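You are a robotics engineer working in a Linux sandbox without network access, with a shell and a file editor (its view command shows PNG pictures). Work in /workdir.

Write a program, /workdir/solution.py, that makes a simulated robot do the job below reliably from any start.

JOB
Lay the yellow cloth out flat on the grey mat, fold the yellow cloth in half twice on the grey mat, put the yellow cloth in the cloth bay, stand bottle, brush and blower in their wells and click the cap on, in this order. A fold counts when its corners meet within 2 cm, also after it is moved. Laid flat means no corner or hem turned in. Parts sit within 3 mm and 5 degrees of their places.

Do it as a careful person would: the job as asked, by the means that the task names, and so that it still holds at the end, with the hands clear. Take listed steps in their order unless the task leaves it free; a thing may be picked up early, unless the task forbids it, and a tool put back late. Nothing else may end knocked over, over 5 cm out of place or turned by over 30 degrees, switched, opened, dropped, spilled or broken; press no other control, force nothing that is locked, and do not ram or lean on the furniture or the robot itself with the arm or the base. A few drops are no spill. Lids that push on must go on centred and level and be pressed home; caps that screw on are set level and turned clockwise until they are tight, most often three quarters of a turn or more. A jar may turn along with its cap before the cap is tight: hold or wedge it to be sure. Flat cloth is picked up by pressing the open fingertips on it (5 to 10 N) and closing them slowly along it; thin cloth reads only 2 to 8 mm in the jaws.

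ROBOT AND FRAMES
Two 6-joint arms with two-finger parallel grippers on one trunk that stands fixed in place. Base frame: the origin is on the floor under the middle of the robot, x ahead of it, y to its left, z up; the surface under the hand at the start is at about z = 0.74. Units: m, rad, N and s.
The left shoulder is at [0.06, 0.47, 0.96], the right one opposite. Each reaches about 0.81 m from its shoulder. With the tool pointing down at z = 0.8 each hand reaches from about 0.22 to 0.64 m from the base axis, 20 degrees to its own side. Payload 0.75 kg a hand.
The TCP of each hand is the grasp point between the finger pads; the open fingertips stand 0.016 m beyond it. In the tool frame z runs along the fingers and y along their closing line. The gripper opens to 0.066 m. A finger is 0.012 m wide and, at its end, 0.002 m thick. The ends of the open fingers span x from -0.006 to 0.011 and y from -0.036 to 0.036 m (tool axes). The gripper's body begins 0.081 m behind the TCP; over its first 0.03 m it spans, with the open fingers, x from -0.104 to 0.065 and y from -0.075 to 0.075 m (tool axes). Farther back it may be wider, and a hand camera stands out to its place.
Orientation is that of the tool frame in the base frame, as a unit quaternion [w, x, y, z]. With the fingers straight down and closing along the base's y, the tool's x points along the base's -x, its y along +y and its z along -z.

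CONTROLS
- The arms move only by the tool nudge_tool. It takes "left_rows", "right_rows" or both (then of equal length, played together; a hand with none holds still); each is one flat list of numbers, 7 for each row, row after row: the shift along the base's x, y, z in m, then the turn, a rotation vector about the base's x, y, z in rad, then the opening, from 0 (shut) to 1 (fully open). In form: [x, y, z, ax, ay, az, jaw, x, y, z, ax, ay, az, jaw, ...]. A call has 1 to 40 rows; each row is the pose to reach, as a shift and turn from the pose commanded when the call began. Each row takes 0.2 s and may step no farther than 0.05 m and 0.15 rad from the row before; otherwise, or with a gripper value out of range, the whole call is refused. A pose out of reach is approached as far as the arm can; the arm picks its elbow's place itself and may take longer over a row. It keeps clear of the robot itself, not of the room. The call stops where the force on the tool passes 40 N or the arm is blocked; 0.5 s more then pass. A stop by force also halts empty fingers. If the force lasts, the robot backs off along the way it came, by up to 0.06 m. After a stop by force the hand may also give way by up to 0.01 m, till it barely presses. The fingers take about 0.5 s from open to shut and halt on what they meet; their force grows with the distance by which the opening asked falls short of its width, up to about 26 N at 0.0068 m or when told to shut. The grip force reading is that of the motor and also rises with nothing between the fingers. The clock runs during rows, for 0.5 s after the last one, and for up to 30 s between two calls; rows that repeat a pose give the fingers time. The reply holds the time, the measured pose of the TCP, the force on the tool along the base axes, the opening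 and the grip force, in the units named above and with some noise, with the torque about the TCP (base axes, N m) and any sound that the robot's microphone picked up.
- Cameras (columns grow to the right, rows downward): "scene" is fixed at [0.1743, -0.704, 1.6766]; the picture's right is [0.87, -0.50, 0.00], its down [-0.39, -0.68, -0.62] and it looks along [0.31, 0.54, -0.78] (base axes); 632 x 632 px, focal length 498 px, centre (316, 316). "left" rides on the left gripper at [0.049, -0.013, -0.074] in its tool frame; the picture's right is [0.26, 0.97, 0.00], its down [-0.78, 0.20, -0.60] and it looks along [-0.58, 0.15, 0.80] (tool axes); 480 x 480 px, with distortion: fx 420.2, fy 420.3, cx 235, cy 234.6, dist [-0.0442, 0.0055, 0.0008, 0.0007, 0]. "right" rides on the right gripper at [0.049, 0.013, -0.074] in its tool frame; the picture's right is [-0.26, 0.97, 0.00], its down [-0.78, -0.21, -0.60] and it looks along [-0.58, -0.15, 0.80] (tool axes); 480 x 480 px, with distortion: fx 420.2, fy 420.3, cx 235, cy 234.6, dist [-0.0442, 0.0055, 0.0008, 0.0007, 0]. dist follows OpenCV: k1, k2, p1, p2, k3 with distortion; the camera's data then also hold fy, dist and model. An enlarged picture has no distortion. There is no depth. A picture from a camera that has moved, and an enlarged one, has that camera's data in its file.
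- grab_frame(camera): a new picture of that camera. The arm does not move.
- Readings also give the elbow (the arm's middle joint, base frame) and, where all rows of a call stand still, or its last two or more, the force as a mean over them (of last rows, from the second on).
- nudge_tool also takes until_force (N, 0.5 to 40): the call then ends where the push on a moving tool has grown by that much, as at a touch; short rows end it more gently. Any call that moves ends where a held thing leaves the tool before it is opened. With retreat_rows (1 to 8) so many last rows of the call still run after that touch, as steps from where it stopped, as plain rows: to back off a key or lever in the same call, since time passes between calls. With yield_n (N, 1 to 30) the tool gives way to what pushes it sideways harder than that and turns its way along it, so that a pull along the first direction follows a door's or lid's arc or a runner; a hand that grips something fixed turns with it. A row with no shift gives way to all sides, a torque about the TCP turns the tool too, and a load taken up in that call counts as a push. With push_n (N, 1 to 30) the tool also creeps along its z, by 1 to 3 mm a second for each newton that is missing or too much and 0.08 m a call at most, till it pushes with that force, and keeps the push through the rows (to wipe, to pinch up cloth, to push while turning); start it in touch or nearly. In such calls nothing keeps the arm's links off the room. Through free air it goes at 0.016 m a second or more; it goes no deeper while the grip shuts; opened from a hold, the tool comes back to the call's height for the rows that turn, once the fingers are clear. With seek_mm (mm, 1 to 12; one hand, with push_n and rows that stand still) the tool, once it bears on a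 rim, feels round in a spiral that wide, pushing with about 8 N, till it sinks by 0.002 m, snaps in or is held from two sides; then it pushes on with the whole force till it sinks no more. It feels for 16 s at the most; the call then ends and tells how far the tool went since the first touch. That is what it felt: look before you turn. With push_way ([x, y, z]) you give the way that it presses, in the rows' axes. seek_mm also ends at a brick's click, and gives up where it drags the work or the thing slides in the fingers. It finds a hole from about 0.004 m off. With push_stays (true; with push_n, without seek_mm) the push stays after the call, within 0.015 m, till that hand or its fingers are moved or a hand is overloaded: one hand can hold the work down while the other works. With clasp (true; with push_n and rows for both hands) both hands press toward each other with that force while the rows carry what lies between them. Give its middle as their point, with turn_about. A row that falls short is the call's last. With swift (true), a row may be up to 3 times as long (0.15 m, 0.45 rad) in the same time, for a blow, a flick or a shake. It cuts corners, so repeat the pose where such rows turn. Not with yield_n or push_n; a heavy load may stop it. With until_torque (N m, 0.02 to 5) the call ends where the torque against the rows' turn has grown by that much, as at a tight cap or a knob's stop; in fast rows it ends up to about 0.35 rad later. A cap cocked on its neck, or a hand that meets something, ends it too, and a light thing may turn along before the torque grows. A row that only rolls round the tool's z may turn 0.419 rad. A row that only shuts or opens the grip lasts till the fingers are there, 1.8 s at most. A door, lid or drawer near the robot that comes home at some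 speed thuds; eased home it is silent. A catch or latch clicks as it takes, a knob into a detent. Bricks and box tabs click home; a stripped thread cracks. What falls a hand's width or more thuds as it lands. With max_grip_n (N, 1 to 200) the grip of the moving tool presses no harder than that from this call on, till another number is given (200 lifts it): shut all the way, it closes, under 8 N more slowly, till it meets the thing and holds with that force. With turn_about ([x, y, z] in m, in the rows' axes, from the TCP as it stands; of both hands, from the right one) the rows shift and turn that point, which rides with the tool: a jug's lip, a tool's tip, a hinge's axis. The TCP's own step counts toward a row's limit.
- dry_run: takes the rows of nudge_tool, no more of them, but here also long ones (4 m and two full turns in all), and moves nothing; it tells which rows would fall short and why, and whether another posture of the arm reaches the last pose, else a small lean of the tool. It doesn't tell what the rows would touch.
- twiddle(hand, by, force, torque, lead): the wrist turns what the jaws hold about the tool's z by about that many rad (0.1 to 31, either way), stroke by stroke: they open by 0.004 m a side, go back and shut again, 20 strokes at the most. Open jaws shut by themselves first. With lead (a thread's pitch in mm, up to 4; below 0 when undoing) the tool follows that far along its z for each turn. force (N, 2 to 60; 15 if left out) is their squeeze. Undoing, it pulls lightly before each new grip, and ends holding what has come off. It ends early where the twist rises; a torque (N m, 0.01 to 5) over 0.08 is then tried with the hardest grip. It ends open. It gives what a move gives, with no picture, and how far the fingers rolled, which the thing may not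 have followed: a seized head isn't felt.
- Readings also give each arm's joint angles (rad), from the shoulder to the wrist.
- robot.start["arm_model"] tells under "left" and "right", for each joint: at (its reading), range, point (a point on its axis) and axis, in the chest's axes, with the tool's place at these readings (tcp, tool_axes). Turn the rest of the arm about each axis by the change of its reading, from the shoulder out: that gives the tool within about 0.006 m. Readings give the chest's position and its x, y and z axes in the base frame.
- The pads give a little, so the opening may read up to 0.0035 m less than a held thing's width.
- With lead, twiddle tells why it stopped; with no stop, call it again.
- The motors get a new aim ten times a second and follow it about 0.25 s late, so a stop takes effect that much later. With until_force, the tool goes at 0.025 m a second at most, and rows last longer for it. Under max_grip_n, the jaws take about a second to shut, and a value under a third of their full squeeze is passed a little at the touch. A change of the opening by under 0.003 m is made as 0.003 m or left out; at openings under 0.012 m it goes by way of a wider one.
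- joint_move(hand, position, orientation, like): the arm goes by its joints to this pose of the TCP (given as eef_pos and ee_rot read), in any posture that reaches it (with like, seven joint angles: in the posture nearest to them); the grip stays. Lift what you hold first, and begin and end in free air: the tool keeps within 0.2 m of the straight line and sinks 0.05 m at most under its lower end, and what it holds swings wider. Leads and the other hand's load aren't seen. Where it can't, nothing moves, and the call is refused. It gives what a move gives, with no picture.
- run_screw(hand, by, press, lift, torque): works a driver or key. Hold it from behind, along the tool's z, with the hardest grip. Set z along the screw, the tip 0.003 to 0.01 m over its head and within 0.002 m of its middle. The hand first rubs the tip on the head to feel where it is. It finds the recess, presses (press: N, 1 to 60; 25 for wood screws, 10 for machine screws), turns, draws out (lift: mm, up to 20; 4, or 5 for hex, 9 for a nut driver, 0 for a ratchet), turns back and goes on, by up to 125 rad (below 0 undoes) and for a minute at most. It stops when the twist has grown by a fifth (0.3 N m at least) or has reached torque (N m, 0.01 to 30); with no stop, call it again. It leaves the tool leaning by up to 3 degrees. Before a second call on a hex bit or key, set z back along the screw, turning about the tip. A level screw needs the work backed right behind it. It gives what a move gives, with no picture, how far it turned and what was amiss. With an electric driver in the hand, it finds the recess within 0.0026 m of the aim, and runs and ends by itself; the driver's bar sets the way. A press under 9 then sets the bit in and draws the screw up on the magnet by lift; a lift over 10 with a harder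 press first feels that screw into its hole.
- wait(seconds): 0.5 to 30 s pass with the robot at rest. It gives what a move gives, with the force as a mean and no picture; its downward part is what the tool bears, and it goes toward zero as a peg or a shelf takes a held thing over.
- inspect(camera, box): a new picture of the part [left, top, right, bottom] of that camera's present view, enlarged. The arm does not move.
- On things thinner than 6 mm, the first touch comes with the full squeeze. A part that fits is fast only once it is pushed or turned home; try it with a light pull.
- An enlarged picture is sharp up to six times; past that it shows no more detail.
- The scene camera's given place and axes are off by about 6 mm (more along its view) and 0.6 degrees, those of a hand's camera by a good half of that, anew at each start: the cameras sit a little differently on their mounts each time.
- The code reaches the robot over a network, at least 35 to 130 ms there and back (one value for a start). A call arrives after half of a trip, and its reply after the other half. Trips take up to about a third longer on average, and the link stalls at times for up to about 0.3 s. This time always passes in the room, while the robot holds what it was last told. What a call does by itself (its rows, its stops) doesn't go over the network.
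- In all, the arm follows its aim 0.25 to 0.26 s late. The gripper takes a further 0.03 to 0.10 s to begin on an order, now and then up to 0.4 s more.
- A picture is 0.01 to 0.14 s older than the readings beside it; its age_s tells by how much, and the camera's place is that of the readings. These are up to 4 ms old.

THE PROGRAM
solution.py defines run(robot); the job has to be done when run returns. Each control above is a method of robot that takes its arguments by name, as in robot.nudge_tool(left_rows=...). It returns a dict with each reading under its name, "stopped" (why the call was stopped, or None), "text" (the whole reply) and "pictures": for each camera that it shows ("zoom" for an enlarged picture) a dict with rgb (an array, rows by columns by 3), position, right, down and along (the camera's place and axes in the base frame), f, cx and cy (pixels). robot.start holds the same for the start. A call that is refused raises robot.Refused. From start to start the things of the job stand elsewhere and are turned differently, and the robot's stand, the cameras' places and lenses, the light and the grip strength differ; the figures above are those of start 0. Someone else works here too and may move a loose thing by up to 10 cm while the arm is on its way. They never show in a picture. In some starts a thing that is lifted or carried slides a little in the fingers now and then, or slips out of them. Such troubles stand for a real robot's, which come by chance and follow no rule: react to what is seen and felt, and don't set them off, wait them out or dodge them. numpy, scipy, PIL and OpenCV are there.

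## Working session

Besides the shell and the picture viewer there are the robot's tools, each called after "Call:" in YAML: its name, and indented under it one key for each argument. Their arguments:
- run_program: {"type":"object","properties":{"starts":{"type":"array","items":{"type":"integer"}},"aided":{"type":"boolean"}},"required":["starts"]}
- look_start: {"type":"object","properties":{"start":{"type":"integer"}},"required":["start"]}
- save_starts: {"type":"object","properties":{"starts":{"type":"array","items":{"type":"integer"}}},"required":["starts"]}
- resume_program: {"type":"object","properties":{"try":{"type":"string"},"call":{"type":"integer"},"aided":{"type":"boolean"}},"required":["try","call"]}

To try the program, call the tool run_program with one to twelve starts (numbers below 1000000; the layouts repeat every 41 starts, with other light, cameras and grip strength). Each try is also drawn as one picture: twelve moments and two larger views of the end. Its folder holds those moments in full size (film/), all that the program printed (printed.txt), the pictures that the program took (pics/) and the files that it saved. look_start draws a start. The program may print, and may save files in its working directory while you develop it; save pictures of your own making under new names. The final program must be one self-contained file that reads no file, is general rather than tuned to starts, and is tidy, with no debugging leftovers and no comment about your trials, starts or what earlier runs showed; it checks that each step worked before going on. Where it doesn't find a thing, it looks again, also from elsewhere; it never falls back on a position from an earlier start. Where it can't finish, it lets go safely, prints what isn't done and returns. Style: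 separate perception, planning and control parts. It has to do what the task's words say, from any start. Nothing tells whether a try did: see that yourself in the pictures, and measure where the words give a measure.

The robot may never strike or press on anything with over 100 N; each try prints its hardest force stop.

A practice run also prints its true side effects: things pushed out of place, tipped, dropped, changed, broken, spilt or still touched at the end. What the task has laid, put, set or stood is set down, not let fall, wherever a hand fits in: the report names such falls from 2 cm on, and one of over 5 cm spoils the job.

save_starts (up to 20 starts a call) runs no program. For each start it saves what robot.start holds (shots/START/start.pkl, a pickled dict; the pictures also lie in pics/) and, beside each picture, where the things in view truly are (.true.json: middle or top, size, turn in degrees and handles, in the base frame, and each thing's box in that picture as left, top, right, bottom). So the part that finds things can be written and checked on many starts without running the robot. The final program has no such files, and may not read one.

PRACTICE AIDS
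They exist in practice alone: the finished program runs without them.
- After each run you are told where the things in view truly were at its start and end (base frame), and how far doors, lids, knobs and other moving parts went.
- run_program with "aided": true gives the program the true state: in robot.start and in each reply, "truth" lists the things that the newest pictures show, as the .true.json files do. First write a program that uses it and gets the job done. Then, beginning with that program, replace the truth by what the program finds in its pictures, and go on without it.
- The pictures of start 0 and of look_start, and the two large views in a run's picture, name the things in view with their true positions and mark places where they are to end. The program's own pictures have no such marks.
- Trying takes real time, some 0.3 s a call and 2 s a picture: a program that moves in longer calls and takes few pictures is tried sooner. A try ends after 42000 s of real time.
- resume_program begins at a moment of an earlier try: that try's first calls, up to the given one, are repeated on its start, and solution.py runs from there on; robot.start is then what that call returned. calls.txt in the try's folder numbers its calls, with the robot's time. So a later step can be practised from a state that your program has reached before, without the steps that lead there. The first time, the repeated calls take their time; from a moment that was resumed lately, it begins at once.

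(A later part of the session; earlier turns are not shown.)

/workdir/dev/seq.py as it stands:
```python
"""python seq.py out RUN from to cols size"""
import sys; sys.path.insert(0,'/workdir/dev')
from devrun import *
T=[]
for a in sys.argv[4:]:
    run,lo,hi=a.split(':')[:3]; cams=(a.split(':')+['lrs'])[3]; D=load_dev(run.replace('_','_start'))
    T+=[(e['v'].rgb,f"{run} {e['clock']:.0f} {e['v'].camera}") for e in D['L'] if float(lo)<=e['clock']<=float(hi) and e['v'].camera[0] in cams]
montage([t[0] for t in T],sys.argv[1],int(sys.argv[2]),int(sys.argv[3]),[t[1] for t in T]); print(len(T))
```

```bash
cd /workdir; cat src/o_parts.py; cat src/l_plan_parts.py
```

```text
# ======================================================================================================
# Control: the parts
# ======================================================================================================
class PartWork:
    """Finds the parts, moves them out of the cloth's way, and seats them; all with the right hand."""
    SQUEEZE = {"bottle": 16, "brush": 14, "blower": 7, "cap": 14}
    # Where a missing part is looked for: x and y in the case's frame, and the swing of the view.
    SEARCH = [(-0.13, -0.12, -0.9), (-0.13, 0.1, 0.9), (-0.14, 0.0, 0.0), (0.05, 0.0, 0.0), (0.0, 0.25, 0.3), (0.0, -0.22, -0.3),
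              (0.2, 0.0, 0.0), (-0.1, 0.4, 0.5)]

    def __init__(self, rig, views):
        self.rig, self.room, self.calibration = rig, rig.room, rig.calibration
        self.held = None  # the pose of the part in the hand, in the tool's frame
        self.seated = []
        self.heard_before = 0  # how many sounds had been heard before a part was last taken
        self.overview = [Sight(view, self.calibration) for view in views if view.camera == "right"][:4]
        for name in ("blower", "bottle", "brush", "cap"):
            part = locate_part(name, self.overview, self.room)
            if part is not None:
                self.room.parts[name] = part
                for sight in self.overview:
                    sight.hide(part)

    # ------------------------------------------------------------------------------------------ looking
    def sights(self, views, name):
        return [Sight(view, self.calibration, [part for part in self.room.parts.values() if part.name != name]) for view in views]

    def look_at(self, name, target, distance, **how):
        return self.sights(self.rig.sight({"right": target}, distance, **how), name)

    def search(self, name):
        """Look for a part where it last was, then all round the case."""
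        last = self.room.parts.get(name)
        looks = [(self.calibration.case([x, y, TABLE]), swing) for x, y, swing in self.SEARCH]
        for target, swing in ([] if last is None else [(at_height(last.middle, TABLE), 0.0)]) + looks:
            sights = self.look_at(name, target, 0.34, swing=swing, tilt=-0.2)
            part = locate_part(name, sights, self.room) if sights else None
            if part is not None:
                self.room.parts[name] = part
                return part
        self.room.parts.pop(name, None)
        raise Failed(f"the {name} is not to be seen")

    def examine(self, name):
        """The part as a close look shows it; the cap's open end is told from its darkness."""
        part = self.room.parts.get(name) or self.search(name)
        for _ in range(3):
            swings = [0.0]
            if name == "cap" and part.lying:
                swings = [wrap(bearing(way * part.axis) - bearing(part.middle - SHOULDER["right"])) for way in (1, -1)]
            sights = [sight for swing in swings for sight in
                      self.look_at(name, part.middle, 0.2, swing=np.clip(swing, -2.5, 2.5), tilt=0.15 if len(swings) > 1 else -0.2)]
            seen = locate_part(name, sights, self.room, part) if sights else part
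            if seen is not None and (norm(seen.middle - part.middle) < 0.03 or name != "cap"):
                self.room.parts[name] = right_way_round(sights, seen, self.room.case) if name == "cap" else seen
                return self.room.parts[name]
            part = self.room.parts[name] = seen or self.search(name)
        raise Failed(f"the {name} does not stay in its place")

    # ------------------------------------------------------------------------------------------- moving
    def go_over(self, pose, **options):
        self.rig.travel({"right": self.rig.arm("right").joints(pose)}, hold=1, **options)

    def holds(self, part):
        give = 0.014 if part.name == "blower" else 0.004
        return 2 * part.radii[1] - give < self.rig.opening["right"] < 2 * part.radii[1] + 0.003

    def pick(self, grip):
        """Look once more from over the part, take it and lift it."""
        rig, name = self.rig, grip.part.name
        self.go_over(grip.backed(grip.pose), jaws={"right": grip.opening / JAW_SPAN})
        part = follow_part(self.sights([rig.learn("right")], name), grip.part)
        if part is None:
            raise Failed(f"the {name} is no longer there")
        self.room.parts[name], grip = part, grip.on(part)
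        rig.settle({"right": grip.backed(grip.pose)}, 0.003, 1)
        near = grip.pose.shifted(-0.004 * grip.pose.r[:, 2])
        stopped = rig.glide({"right": [near]}, 0.07)
        if stopped or rig.tool("right").gap(near)[0] > 0.007:
            rig.glide({"right": [grip.backed(grip.pose)]}, 0.07)
            raise Failed(f"something is in the way of the fingers at the {name}")
        rig.settle({"right": grip.pose}, 0.001, 2)
        rig.grip({"right": 0.0}, 1, max_grip_n=self.SQUEEZE[name])
        tool = rig.tool("right")
        held = tool.inv() @ part.pose
        planned = grip.pose.inv() @ part.pose
        self.held = Pose([held.p[0], 0.0, held.p[2]], planned.r)
        if not self.holds(part):
            self.let_go(grip)
            raise Failed(f"the grip missed the {name}")
        del self.room.parts[name]
        self.look_in_hand(part, False)
        rig.load["right"] = np.column_stack([self.held(part.hull()), np.zeros(len(part.hull()))])
        rig.glide({"right": [tool.shifted((BAY_FLOOR + CARRY - part.bottom) * UP)]}, 0.08)

    def look_in_hand(self, part, lifted=True):
        """Measure how the part sits in the fingers and, over the wells, where the case is."""
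        if not self.holds(part):
            raise Failed(f"the {part.name} has slipped out")
        tool = self.rig.tool("right")
        part, (sight,) = Part(part.name, tool @ self.held), self.sights([self.rig.look("right")], part.name)
        if self.room.pushed_case and norm(self.room.case.inv()(part.middle)[:2] - [0.128, 0]) < 0.08:
            sight.hide(part)
            self.room.pushed_case = follow_case(sight, self.room.case) or self.room.case
        self.held = tool.inv() @ held_part(sight, part, tool, lifted).pose

    def let_go(self, grip):
        rig = self.rig
        self.room.parts[grip.part.name] = Part(grip.part.name, rig.tool("right") @ self.held)
        self.held = rig.load["right"] = None
        rig.grip({"right": grip.opening / JAW_SPAN}, 2, max_grip_n=200)
        rig.withdraw(["right"], grip.reach)

    def move(self, part, places):
        """Take a part to the first of the places that the arm can; a seat is felt into."""
        rig = self.rig
        plan = plan_move(self.room, rig.joints, part, places)
        if plan is None:
            return None
        grip, place, pose = plan
        self.pick(grip)
        try:
            self.go_over(aligned(pose, self.held, place).shifted(CARRY * UP), speed=0.15)
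            self.look_in_hand(part)
            rig.glide({"right": [aligned(pose, self.held, place).shifted(LIFT * UP)]}, 0.08)
            self.look_in_hand(part)
            self.lower(place, pose)
        except Failed:
            self.set_aside(grip)
            raise
        self.let_go(grip)
        return place

    def lower(self, place, pose):
        rig = self.rig
        if place.bottom > BOARD_TOP + 0.002:
            return self.sink(place.name, pose)
        pose = aligned(pose, self.held, place)
        rig.glide({"right": [pose.shifted(0.006 * UP)]}, 0.06)
        rig.settle({"right": pose.shifted(0.004 * UP)}, 0.002, 1)
        rig.glide({"right": [pose.shifted(-0.002 * UP)]}, 0.025)

    def sink(self, name, pose):
        """Lower the held part into its well, or the cap over the nozzle; where it lands on the rim, look and try again."""
        rig, rim = self.rig, RIM_HEIGHTS[name]
        for x, y in 0.0015 * np.array([(0, 0), (0, 0), (1, 0), (-1, 0), (0, 1), (0, -1)]):
            seat = seat_of(self.room, name)
            pose = aligned(pose, self.held, seat).shifted([x, y, 0])
            rig.glide({"right": [pose.shifted((rim + 0.007) * UP)]}, 0.04)
            rig.settle({"right": pose.shifted((rim + 0.004) * UP)}, 0.0006, 3)
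            rig.glide({"right": [pose.shifted((rim - 0.009) * UP)]}, 0.02)
            if rig.tool("right").p[2] < pose.p[2] + rim - 0.005:
                rig.glide({"right": [pose.shifted(-0.002 * UP)]}, 0.03)
                self.look_in_hand(seat)
                if (rig.tool("right") @ self.held).p[2] < seat.pose.p[2] + 0.009:
                    return
            rig.glide({"right": [aligned(pose, self.held, seat).shifted(LIFT * UP)]}, 0.04)
            self.look_in_hand(seat)
        raise Failed(f"the {name} does not go in")

    def set_aside(self, grip):
        """After a failure: set what is still in the fingers down at a bare place, and let go."""
        rig, part = self.rig, grip.part
        if rig.opening["right"] > 0.003:
            tool = rig.tool("right")
            now = Part(part.name, tool @ self.held)
            rig.glide({"right": [tool.shifted(max(0.002, BAY_FLOOR + CARRY - now.bottom) * UP)]}, 0.06)
            yaws = (None,) if abs(now.axis[2]) > 0.7 else (bearing(now.axis),)
            poses = [aligned(tool, self.held, place) for place in parking_places(self.room, part, self.overview, yaws)]
            pose = next((pose for pose in poses if grip.cost(self.room, pose, rig.joints) is not None), grip.pose)
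            self.go_over(pose.shifted(CARRY * UP), speed=0.15)
            rig.glide({"right": [pose.shifted(-0.002 * UP)]}, 0.05)
            self.let_go(grip)
        else:
            self.held = rig.load["right"] = None
            rig.grip({"right": 1.0}, 1, max_grip_n=200)

    # --------------------------------------------------------------------------------------------- steps
    def park(self, part):
        """Stand a part at a bare place; if no grip allows that, lay it down so that one will."""
        yaws = tuple(bearing(self.calibration.case.r[:, 0]) + np.array([0.5, -0.5, 0.25, -0.25, 0.0]) * np.pi)
        if not (self.move(part, parking_places(self.room, part, self.overview)[:8])
                or self.move(part, parking_places(self.room, part, self.overview, yaws)[:20])):
            raise Failed(f"the {part.name} is out of reach")

    def clear_the_way(self):
        for name in PROFILES:
            for _ in range(5):
                try:
                    if not in_the_way(self.room, self.room.parts.get(name) or self.search(name)):
                        break
                    part = self.examine(name)
                    if in_the_way(self.room, part):
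                        self.park(part)
                except Failed as trouble:
                    print("clearing the way:", trouble)

    def press_cap(self, turn, push):
        """Press on the cap with the shut fingertips. Gives whether it was heard to snap home."""
        rig, top = self.rig, seat_of(self.room, "cap").pose([0, 0, PROFILES["cap"][-1][0]])
        pose = Pose(top - turn @ TIP, turn)
        if rig.tool("right").gap(pose)[0] > 0.05:
            self.go_over(pose.shifted(0.04 * UP), jaws={"right": 0.0})
        else:
            rig.glide({"right": [pose.shifted(0.03 * UP)]}, 0.08)
        rig.glide({"right": [pose.shifted(0.02 * UP)]}, 0.04, jaws={"right": 0.0}, hold=2)
        rig.settle({"right": pose.shifted(0.012 * UP)}, 0.001, 3)
        rig.glide({"right": [pose.shifted(0.001 * UP)]}, 0.02)
        if rig.tool("right").p[2] > pose.p[2] + 0.0055:  # it sits cocked, and a light touch may right it
            push = 6
        rig.grip({"right": 0.0}, 12, push_n=push, push_way=[0, 0, -1])
        rig.send({"right": [(height * UP, LEVEL, 0.0) for height in np.linspace(0.012, 0.03 + push / 1000, 5)]})
        return any("snap" in sound for sound in rig.sounds[self.heard_before:])

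    def click_cap(self):
        """Press the cap until it snaps. Gives whether it is then seen on the bottle."""
        turn = self.rig.tool("right").r
        for push in (25, 30, 30, 30):
            snapped = self.press_cap(turn, push)
            if not self.sits("cap", 0.004 if snapped else 0.012):
                return False
            if snapped:
                return True
        print("the cap was not heard to click")
        return self.sits("cap")

    def sits(self, name, within=0.004):
        """Whether a look shows the part home in its seat."""
        seat = seat_of(self.room, name)
        sights = self.look_at(name, seat.middle, 0.2, tilt=0.25)
        case = sights and follow_case(sights[0], self.room.case, 0.008)
        if case:
            self.room.pushed_case = case
        else:
            self.find_case()
        seat = seat_of(self.room, name)
        seen = fit_edges(sights, seat, SEATED_PLAY) if sights and match(sights, seat) > 0.3 else None
        return seen is not None and norm(seen.middle - seat.middle) < within

    def find_case(self):
        """Measure where the case is now; the parts in its wells go with it."""
        room = self.room
        last = room.pushed_case = room.case
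        for distance, y, swing in ((0.3, 0.0, 0.0), (0.4, 0.0, -0.4), (0.4, 0.12, 0.0), (0.4, -0.12, 0.0)):
            for sight in self.look_at(None, last([0.128, y, CASE_TOP]), distance, tilt=0.0, swing=swing):
                case = locate_case(sight, last) or follow_case(sight, last, 0.01)
                if case:
                    room.pushed_case = case
                    room.parts.update({name: seat_of(room, name) for name in self.seated})
                    return
        raise Failed("the case is not to be seen")

    def seat(self, name):
        """Bring a part to its seat, by way of standing it up if need be."""
        troubled = False
        for _ in range(8):
            try:
                if troubled:
                    self.find_case()
                part = self.examine(name)
                if not part.upright:
                    self.park(part)
                    continue
                self.heard_before = len(self.rig.sounds)
                if not self.move(part, [seat_of(self.room, name)]):
                    raise Failed(f"the {name} is out of reach")
                if self.click_cap() if name == "cap" else self.sits(name):
                    self.seated.append(name)
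                    return
            except Failed as trouble:
                print(f"seating the {name}:", trouble)
                troubled = True
        raise Failed(f"the {name} is not in its place")
# ======================================================================================================
# Planning: moving the parts
# ======================================================================================================
# How far from its foot a part is gripped: from straight over its top, and from the side.
GRIP_HEIGHTS = {"bottle": (0.034, 0.042), "brush": (0.03, 0.036), "blower": (0.03, 0.03), "cap": (0.008, 0.015)}
# How far over its seat a part meets the rim of its well, and the cap the bottle's collar.
RIM_HEIGHTS = {"bottle": 0.024, "brush": 0.024, "blower": 0.024, "cap": 0.012}
LIFT = 0.038  # from where a part is let down
CARRY = 0.072  # how high it travels: clear of the case even if it slides down in the fingers
SPINS = np.arange(0, 2 * np.pi, np.pi / 12)


class Grip:
    """The right hand's fingers on both sides of a part. They point to its foot, but for `pitch` from the direction `side`."""

    def __init__(self, part, side, pitch, flip=1):
        along, across = -np.cos(pitch) * part.axis - np.sin(pitch) * side, flip * np.cross(part.axis, side)
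        turn = np.column_stack([np.cross(across, along), across, along])
        self.part, self.side, self.pitch, self.flip = part, side, pitch, flip
        self.opening = 2 * part.radius + 0.016
        point = part.pose([0, 0, GRIP_HEIGHTS[part.name][pitch > 0]])
        room_below = point[2] - part.bottom - 0.0015 - np.abs(turn[2, :2]) @ [0.0055, self.opening / 2]
        self.depth = min(0.018, room_below / -along[2]) if pitch > 0 else 0.0  # of the fingertips beyond the part's axis
        self.pose = Pose(point + self.depth * along - turn @ TIP, turn)
        self.reach = 0.055 if pitch > 0 else part.length - GRIP_HEIGHTS[part.name][0] + 0.015  # from where it is approached

    def backed(self, pose):
        return pose.shifted(-self.reach * pose.r[:, 2])

    def on(self, part):
        """The same grip on the part as it is now seen."""
        return Grip(part, unit(self.side - (self.side @ part.axis) * part.axis), self.pitch, self.flip)

    def cost(self, room, pose, joints):
        """How awkward it is to take hold or to let go with the tool there; None if it cannot be done."""
        skip = (self.part.name,)
        q = room.admits("right", pose, self.opening, 0.002, joints, skip=skip)
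        if q is None or any(room.admits("right", other, self.opening, 0.003, joints, skip=skip) is None
                            for other in (self.backed(pose), pose.towards(self.backed(pose), 0.5), pose.shifted(CARRY * UP))):
            return None
        tight = max(0, 1 - room.clearance("right", q, self.opening, skip) / 0.012)
        return 2 * tight + 0.15 * abs(q[3]) + 0.1 * abs(q[5]) + 2 * max(0, abs(q[5]) - 2.3, abs(q[3]) - 2.0) + 2 * max(0, 0.6 - q[4])


def grips_on(part, attitude):
    """The grips with which a part can be brought to stand ("up") or to lie ("down")."""
    if part.upright:
        return [Grip(part, heading(spin), 0.0) for spin in SPINS]
    if part.lying:
        sides = [rot_exp(roll * part.axis) @ unit(UP - part.axis[2] * part.axis) for roll in (0, 0.15, -0.15, 0.3, -0.3)]
        pitches = (0.8, 0.65, 0.95) if attitude == "up" else (1.57, 1.3, 1.85, 2.1)
        return [grip for how in product(sides, pitches, (1, -1)) for grip in [Grip(part, *how)] if grip.depth > 0.005]
    return [Grip(part, heading(spin), 2.35, flip) for spin in SPINS[::2] for flip in (1, -1)] if attitude == "down" else []


def aligned(tool, held, place):
    """The tool's pose, turned as little as can be, that brings a part held at `held` (tool frame) to a place."""
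    now = tool @ held
    swing = np.cross(now.r[:, 2], place.axis)
    turn = rot_exp(unit(swing) * np.arctan2(norm(swing), now.r[:, 2] @ place.axis)) @ now.r
    return Pose(place.pose.p, turn) @ held.inv()


def plan_move(room, joints, part, places):
    """The best grip, and the place (the first that will do) with the tool's pose there; or None."""
    grips = grips_on(part, "up" if places[0].upright else "down") if places else []
    grips = [(cost + abs(grip.pitch - grips[0].pitch) + 4 * abs(grip.pose.r[2, 1]), grip)
             for grip in grips for cost in [grip.cost(room, grip.pose, joints)] if cost is not None]
    for place in places:
        options = []
        for cost, grip in sorted(grips, key=lambda option: option[0])[:1 if part.upright else 3]:
            for side in map(heading, SPINS) if place.upright else [UP]:
                turn = Grip(place, side, grip.pitch, grip.flip).pose.r
                pose = Pose(place.pose.p - turn @ grip.pose.inv()(part.pose.p), turn)
                more = grip.cost(room, pose, joints)
                if more is not None:
                    options.append((cost + more + 0.1 * grip.pose.gap(pose)[1], grip, place, pose))
        if options:
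            return min(options, key=lambda option: option[0])[1:]
    return None


def in_the_way(room, part):
    """Whether a part is where the cloth, or a hand that holds it, has to go."""
    points = part.pose(part.hull())
    margin = 0.08 if points[:, 2].max() > TABLE + 0.05 else 0.015
    return bool(box_distance(room.calibration.mat.inv()(points), (-MAT_HALF, MAT_HALF) * 2, 1.0).min() < margin
                or box_distance(room.case.inv()(points), (-0.1, 0.16, -0.1, 0.2), 1.0).min() < 0)


def parking_places(room, part, sights, yaws=(None,)):
    """Bare places beside the case for a part to stand at, or to lie at with these bearings; the best first."""
    case, options = room.case, []
    spots = [(-0.143, y) for y in np.arange(-0.105, 0.05, 0.015)] if yaws == (None,) else []
    for x, y in spots + list(product(np.arange(-0.16, 0.0, 0.025), (-0.175, -0.2, -0.225))):
        for yaw in yaws:
            place = Part.resting(part.name, case, case([x, y, 0]), yaw)
            points = place.pose(place.hull())
            gap = min([other.distance(points).min() for other in room.parts.values() if other.name != part.name] + [0.05])
            on_board = place.bottom > TABLE + 0.004
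            ground = at_height(np.vstack([points, circle(*place.middle[:2], 0.025, 0, 12)[:0 if on_board else 12]]), place.bottom)
            if (gap > 0.02 and not in_the_way(room, place) and is_bare(sights, ground)
                    and (on_board or box_distance(case.inv()(points), BOARD_BOX, 1.0).min() > 0.008)):
                options.append((0.3 * norm(place.middle - part.middle) - 3 * gap + max(0, x + 0.11) + 2 * max(0, 0.3 - place.middle[0]), place))
    return [place for _, place in sorted(options, key=lambda option: option[0])]


def seat_of(room, name):
    """The part as it sits when the job is done."""
    x, y, _ = WELLS["bottle" if name == "cap" else name]
    return Part(name, Pose(room.case([x, y, BAY_FLOOR + (CAP_SEAT if name == "cap" else 0)]), np.eye(3)))
```

```bash
cd /workdir; sed -n 1,22p runs/049_start16/log.txt | cut -c1-220; sed -n 6,22p runs/049_start16/trace.txt | cut -c1-200; python dev/seq.py /tmp/a.png 4 400 049_16:20:30 2>&1 | tail -2
```

```text
[19 33] doubt [inf, (0.6)] 15 14 leaflet [220, -105, 0] -9
[21 42] examined bottle [-144, 95] err [-0.2, 0.0, 0.3] tilt 0 seen 0.2
[28 51] gripped case ([0, 0], [0, 0]) [5.2, -0.9, 50.6] err [-0.7, 0.2, 0.2] tilt 2 seen 0.8
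[29 54] STOP stopped in row 7 (right hand): the held thing left the tool; the commanded pose is now the measured one
[29 54] SOUND heard thud
[29 54] TEXT ['heard: thud'] ['stopped', 'text', 'clock', 'chest position', 'chest axes', 'heard', 'stopped in row 7 (right hand)', 'truth', 'pictures']
[29 54] picked bottle pitch 0.0 opening 0.0001 0.1 held [5, -1, 51]
[30 58] look_in_hand raised Failed('the bottle has slipped out')
[47 88] search raised Failed('the bottle is not to be seen')
[63 121] search raised Failed('the bottle is not to be seen')
[79 153] search raised Failed('the bottle is not to be seen')
[95 185] search raised Failed('the bottle is not to be seen')
[97 189] examined brush [-40, 140] err [-0.5, -0.3, -0.4] tilt 0 seen 0.5
[105 198] gripped case ([0, 0], [0, 0]) [4.7, -1.1, 46.3] err [0.3, 0.9, -0.9] tilt 3 seen 0.8
[106 200] picked brush pitch 0.0 opening 0.0179 13.1 held [5, -1, 46]
[108 204] in hand case ([0, 0], [0, 0]) [3.2, -0.8, 46.3] err [0.1, -0.2, -1.8] tilt 3 seen 2.6
[110 206] in hand case ([0, 0], [0, 0]) [1.8, 0.1, 45.6] err [-0.4, -0.3, -0.6] tilt 2 seen 1.2
[114 212] let go brush [-108, -175, 740]
[114 212] cleared
[117 217] outline area 0.20 ([[315, 220, 747], [339, 172, 741], [462, 66, 743], [410, 270, 741]], 0.21) [((1.0), 0, 4), ((0.78), 1, 22), ((1.0), 2, 6), ((0.71), 2, 86), ((1.0), 3, 4)]
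[119 221] pinch {'l': ([335, 212, 740], (-0.45), (0.0), 0.7)}
[124 233] pinched {'l': (1, 21, [341, 207, 743], 0.0038)} ([[314, 218, 762], [342, 187, 741], [461, 65, 743], [411, 272, 741]], 0.19)
15 27.0 {'left_rows': 15, 'right_rows': 15} ('l', [337, 72, 940], [8, -8, -2], 0.066) ('r', [342, -214, 943], [-6, -2, 2], 0.066) 
18 32.8 {'right_rows': 24} ('l', [336, 72, 941], [6, -6, -2], 0.066) ('r', [508, -214, 948], [-12, -2, -1], 0.066) 
20 42.2 {'right_rows': 26} ('l', [337, 73, 942], [5, -4, -2], 0.066) ('r', [256, -409, 905], [11, 3, -3], 0.066) 
22 44.8 {'right_rows': 5} ('l', [337, 73, 943], [4, -4, -3], 0.066) ('r', [284, -420, 882], [10, 2, -2], 0.048) 
24 47.3 {'right_rows': 8} ('l', [337, 73, 943], [4, -4, -2], 0.066) ('r', [282, -424, 804], [2, 0, 7], 0.048) 
25 48.3 {'right_rows': 2} ('l', [337, 73, 943], [4, -4, -2], 0.066) ('r', [282, -423, 799], [-8, -3, 4], 0.048) 
26 49.2 {'right_rows': 2} ('l', [337, 73, 943], [4, -4, -3], 0.066) ('r', [284, -424, 800], [-10, 0, 2], 0.048) 
27 50.8 {'right_rows': 1, 'max_grip_n': 16} ('l', [337, 73, 944], [4, -3, -3], 0.066) ('r', [284, -424, 800], [-3, 0, 2], 0.0302) 
29 53.7 {'right_rows': 7} ('l', [337, 74, 943], [-2, 2, -2], 0.066) ('r', [283, -422, 874], [1, 0, 0], 0.0001) stopped in row 7 (right hand): the held thing left the tool; the commanded pose is now th
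30 57.7 {'right_rows': 17} ('l', [337, 74, 944], [-2, 2, -1], 0.066) ('r', [315, -699, 858], [1, -2, 6], 0.0001) 
31 58.9 {'right_rows': 1, 'max_grip_n': 200} ('l', [337, 74, 944], [-2, 1, -2], 0.066) ('r', [315, -699, 858], [0, 1, 4], 0.0659) 
32 62.5 {'right_rows': 15} ('l', [337, 74, 944], [-1, 1, -1], 0.066) ('r', [332, -586, 980], [2, -3, -5], 0.0659) 
34 68.1 {'right_rows': 24} ('l', [337, 73, 944], [1, 0, -1], 0.066) ('r', [232, -452, 979], [10, 1, 2], 0.0659) 
36 71.9 {'right_rows': 14} ('l', [337, 73, 944], [1, 0, 0], 0.066) ('r', [234, -466, 980], [-6, 2, -4], 0.0659) 
38 74.3 {'right_rows': 7} ('l', [337, 73, 944], [0, 0, 0], 0.066) ('r', [422, -475, 980], [-12, 1, -3], 0.0659) 
40 77.4 {'right_rows': 10} ('l', [337, 73, 944], [0, 0, 0], 0.066) ('r', [352, -280, 980], [10, 7, 2], 0.0659) 
42 81.7 {'right_rows': 17} ('l', [337, 73, 944], [0, -1, 0], 0.066) ('r', [421, -675, 980], [-11, 8, -4], 0.0659) 
4
```

```bash
cd /workdir; cat dev/seq.py dev/corners2.py; python dev/seq.py /tmp/b.png 4 440 049_0:270:305 049_12:218:254 049_5:268:297 2>&1 | tail -2
```

```text
"""python seq.py out RUN from to cols size"""
import sys; sys.path.insert(0,'/workdir/dev')
from devrun import *
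T=[]
for a in sys.argv[4:]:
    run,lo,hi=a.split(':')[:3]; cams=(a.split(':')+['lrs'])[3]; D=load_dev(run.replace('_','_start'))
    T+=[(e['v'].rgb,f"{run} {e['clock']:.0f} {e['v'].camera}") for e in D['L'] if float(lo)<=e['clock']<=float(hi) and e['v'].camera[0] in cams]
montage([t[0] for t in T],sys.argv[1],int(sys.argv[2]),int(sys.argv[3]),[t[1] for t in T]); print(len(T))
"""python corners2.py out RUN:clock ...: close top views of the four corners"""
import sys; sys.path.insert(0,'/workdir/dev')
from sheet import *
def views_at(D,n):
    L=D['L']; i=[k for k,e in enumerate(L) if e['n']==n][0]; e=L[i]; vs=[e['v']]; j=i-1
    while j>=0 and L[j]['v'].camera!='scene' and np.allclose(L[j]['truth']['yellow cloth']['own_corners'],e['truth']['yellow cloth']['own_corners'],atol=.002) and len(vs)<5: vs.append(L[j]['v']); j-=1
    return vs
def event_at(D,clock):
    ck={e['n']:e['clock'] for e in D['L']}
    return min([e for e in D['events'] if e['kind']=='outline' and e['n'] in ck],key=lambda e:abs(ck[e['n']]-clock))
if __name__=='__main__':
    T=[];cache={}
    for a in sys.argv[4:]:
        run,clock=a.split(':'); run=run.replace('_','_start'); D=cache[run]=cache.get(run) or load_dev(run); E=event_at(D,float(clock)); vs=views_at(D,E['n'])
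        img,to=topimg(vs,D['cal'],E['centre'],float(sys.argv[3]),float(sys.argv[3])/250)
        for k,c in enumerate(E['C']): cv2.circle(img,to(c),2,(255,0,0),-1); cv2.putText(img,str(int((c[2]-TABLE)*1000)),tuple(np.add(to(c),6)),0,.45,(255,0,0),1)
        T.append((img,a))
    montage([t[0] for t in T],sys.argv[1],int(sys.argv[2]),500,[t[1] for t in T])
17
```

View /tmp/b.png

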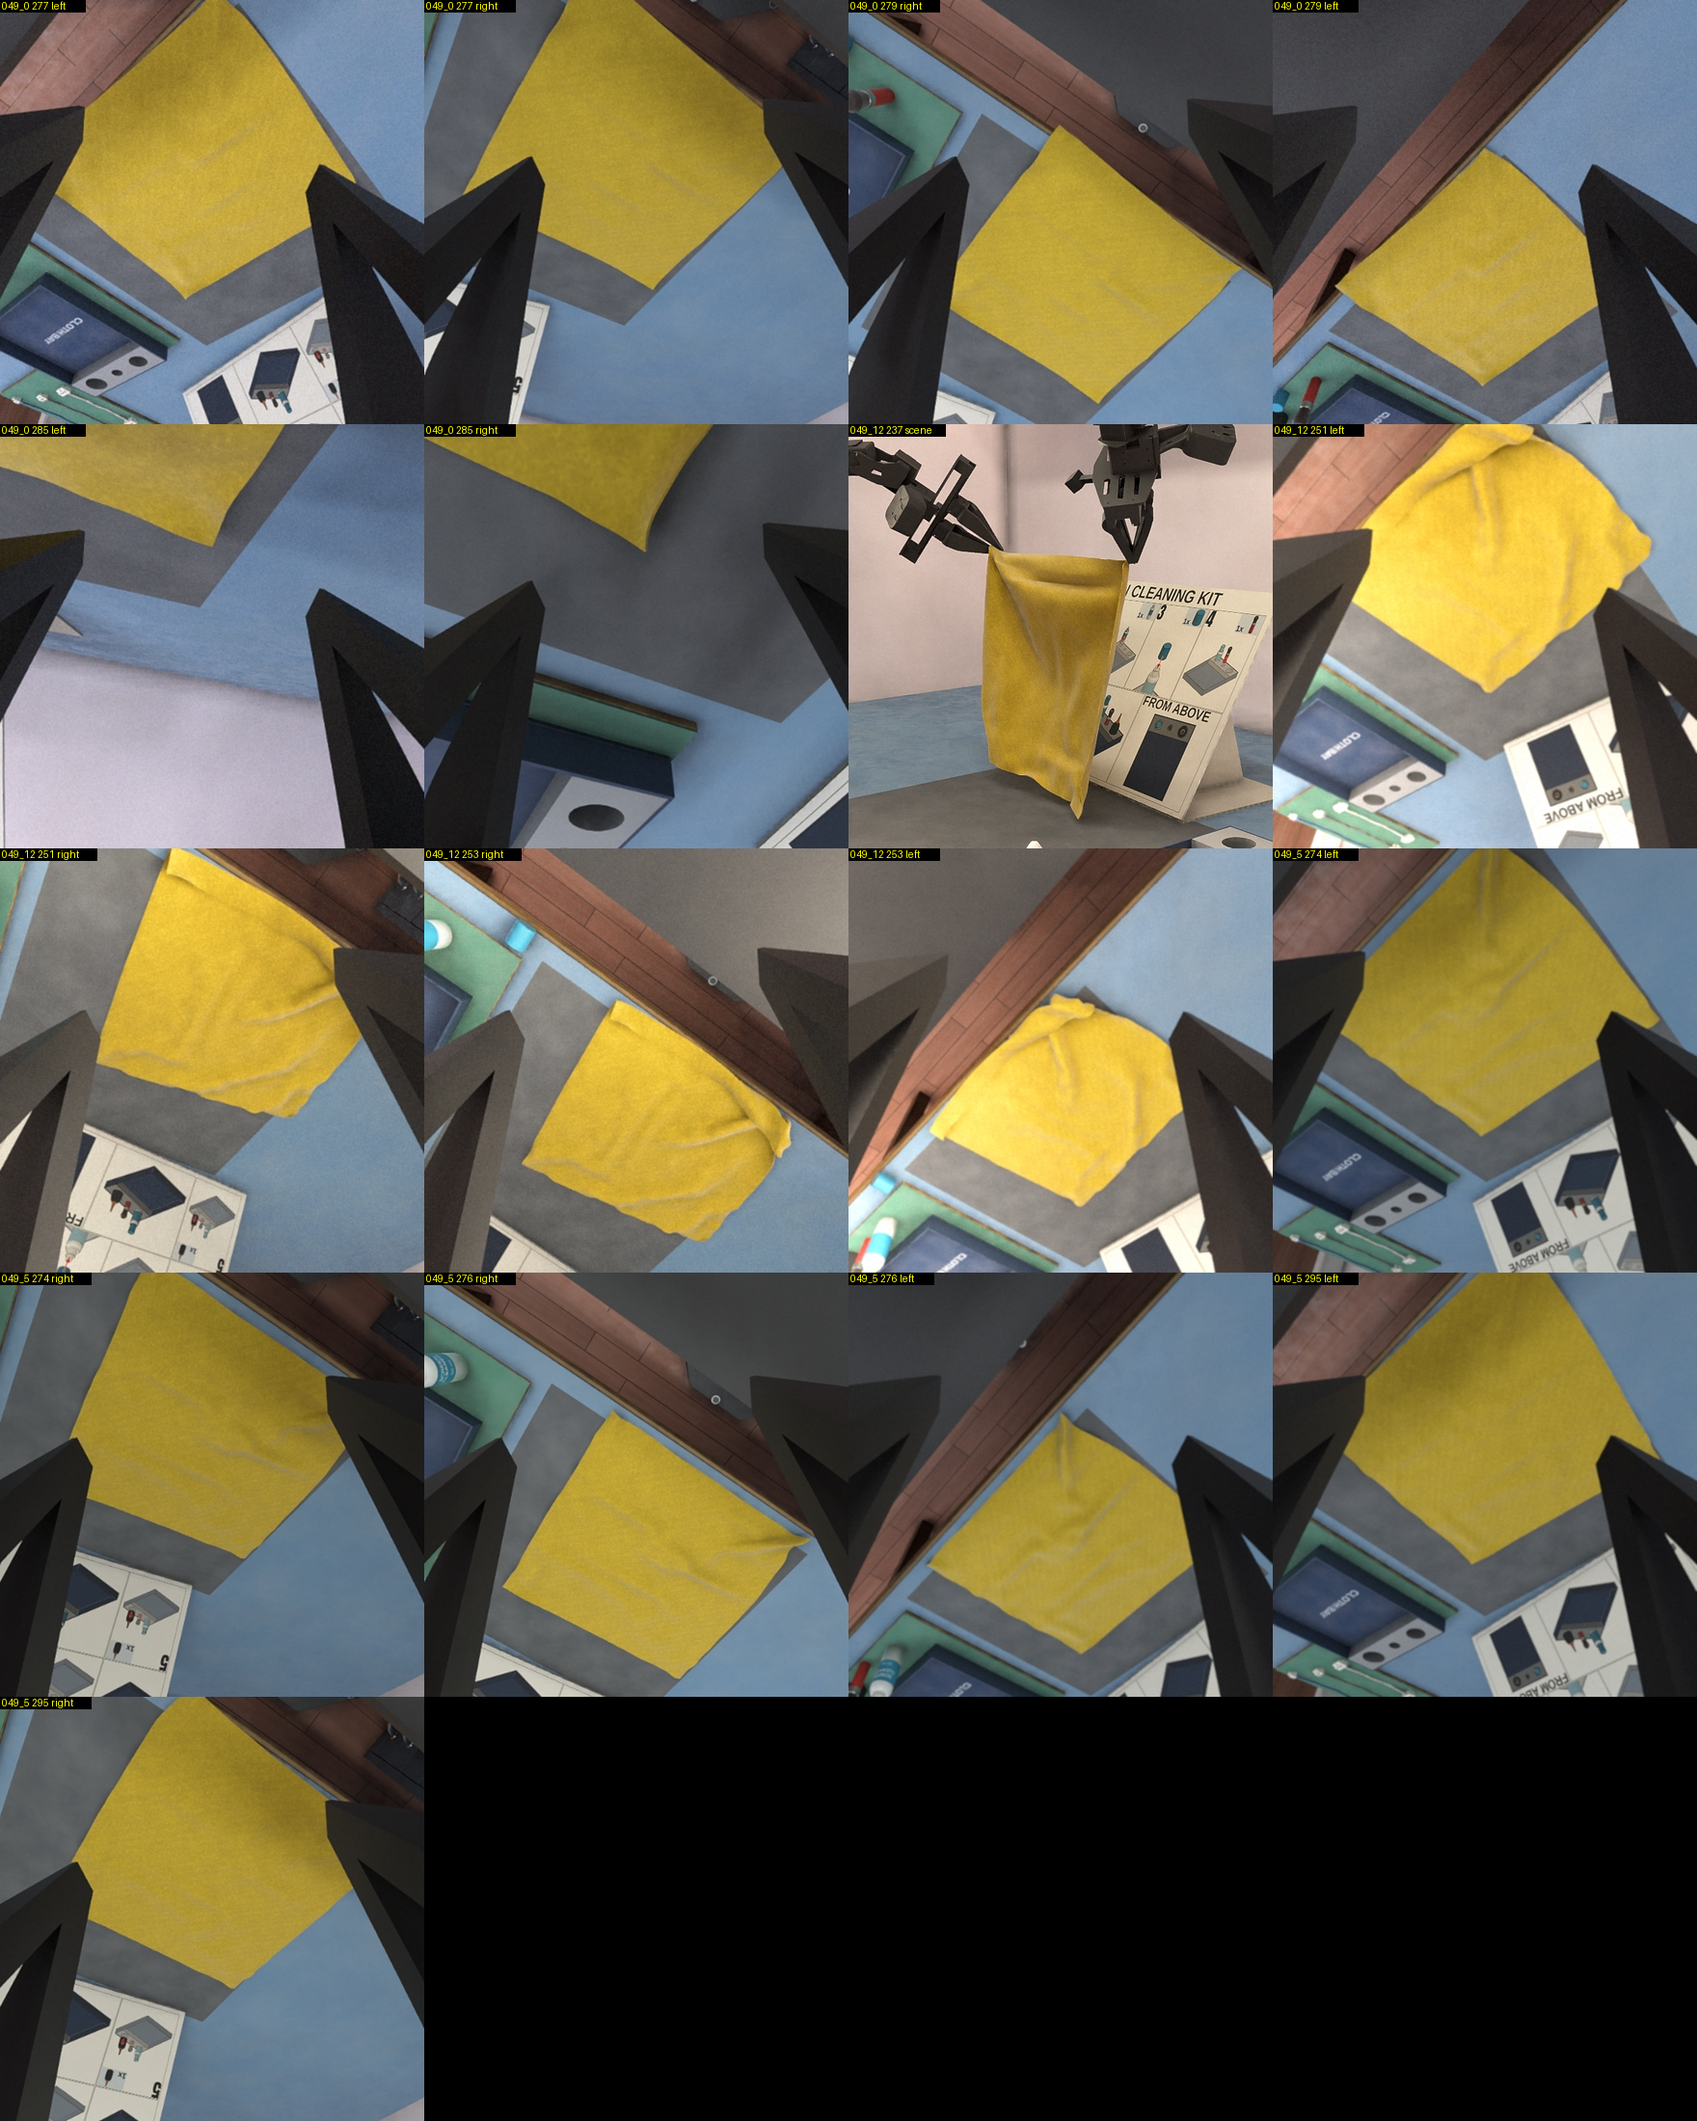

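```bash
cd /workdir; python dev/seq.py /tmp/b.png 4 380 049_0:490:538 049_12:435:486 2>&1 | tail -2
```

```text
10
```

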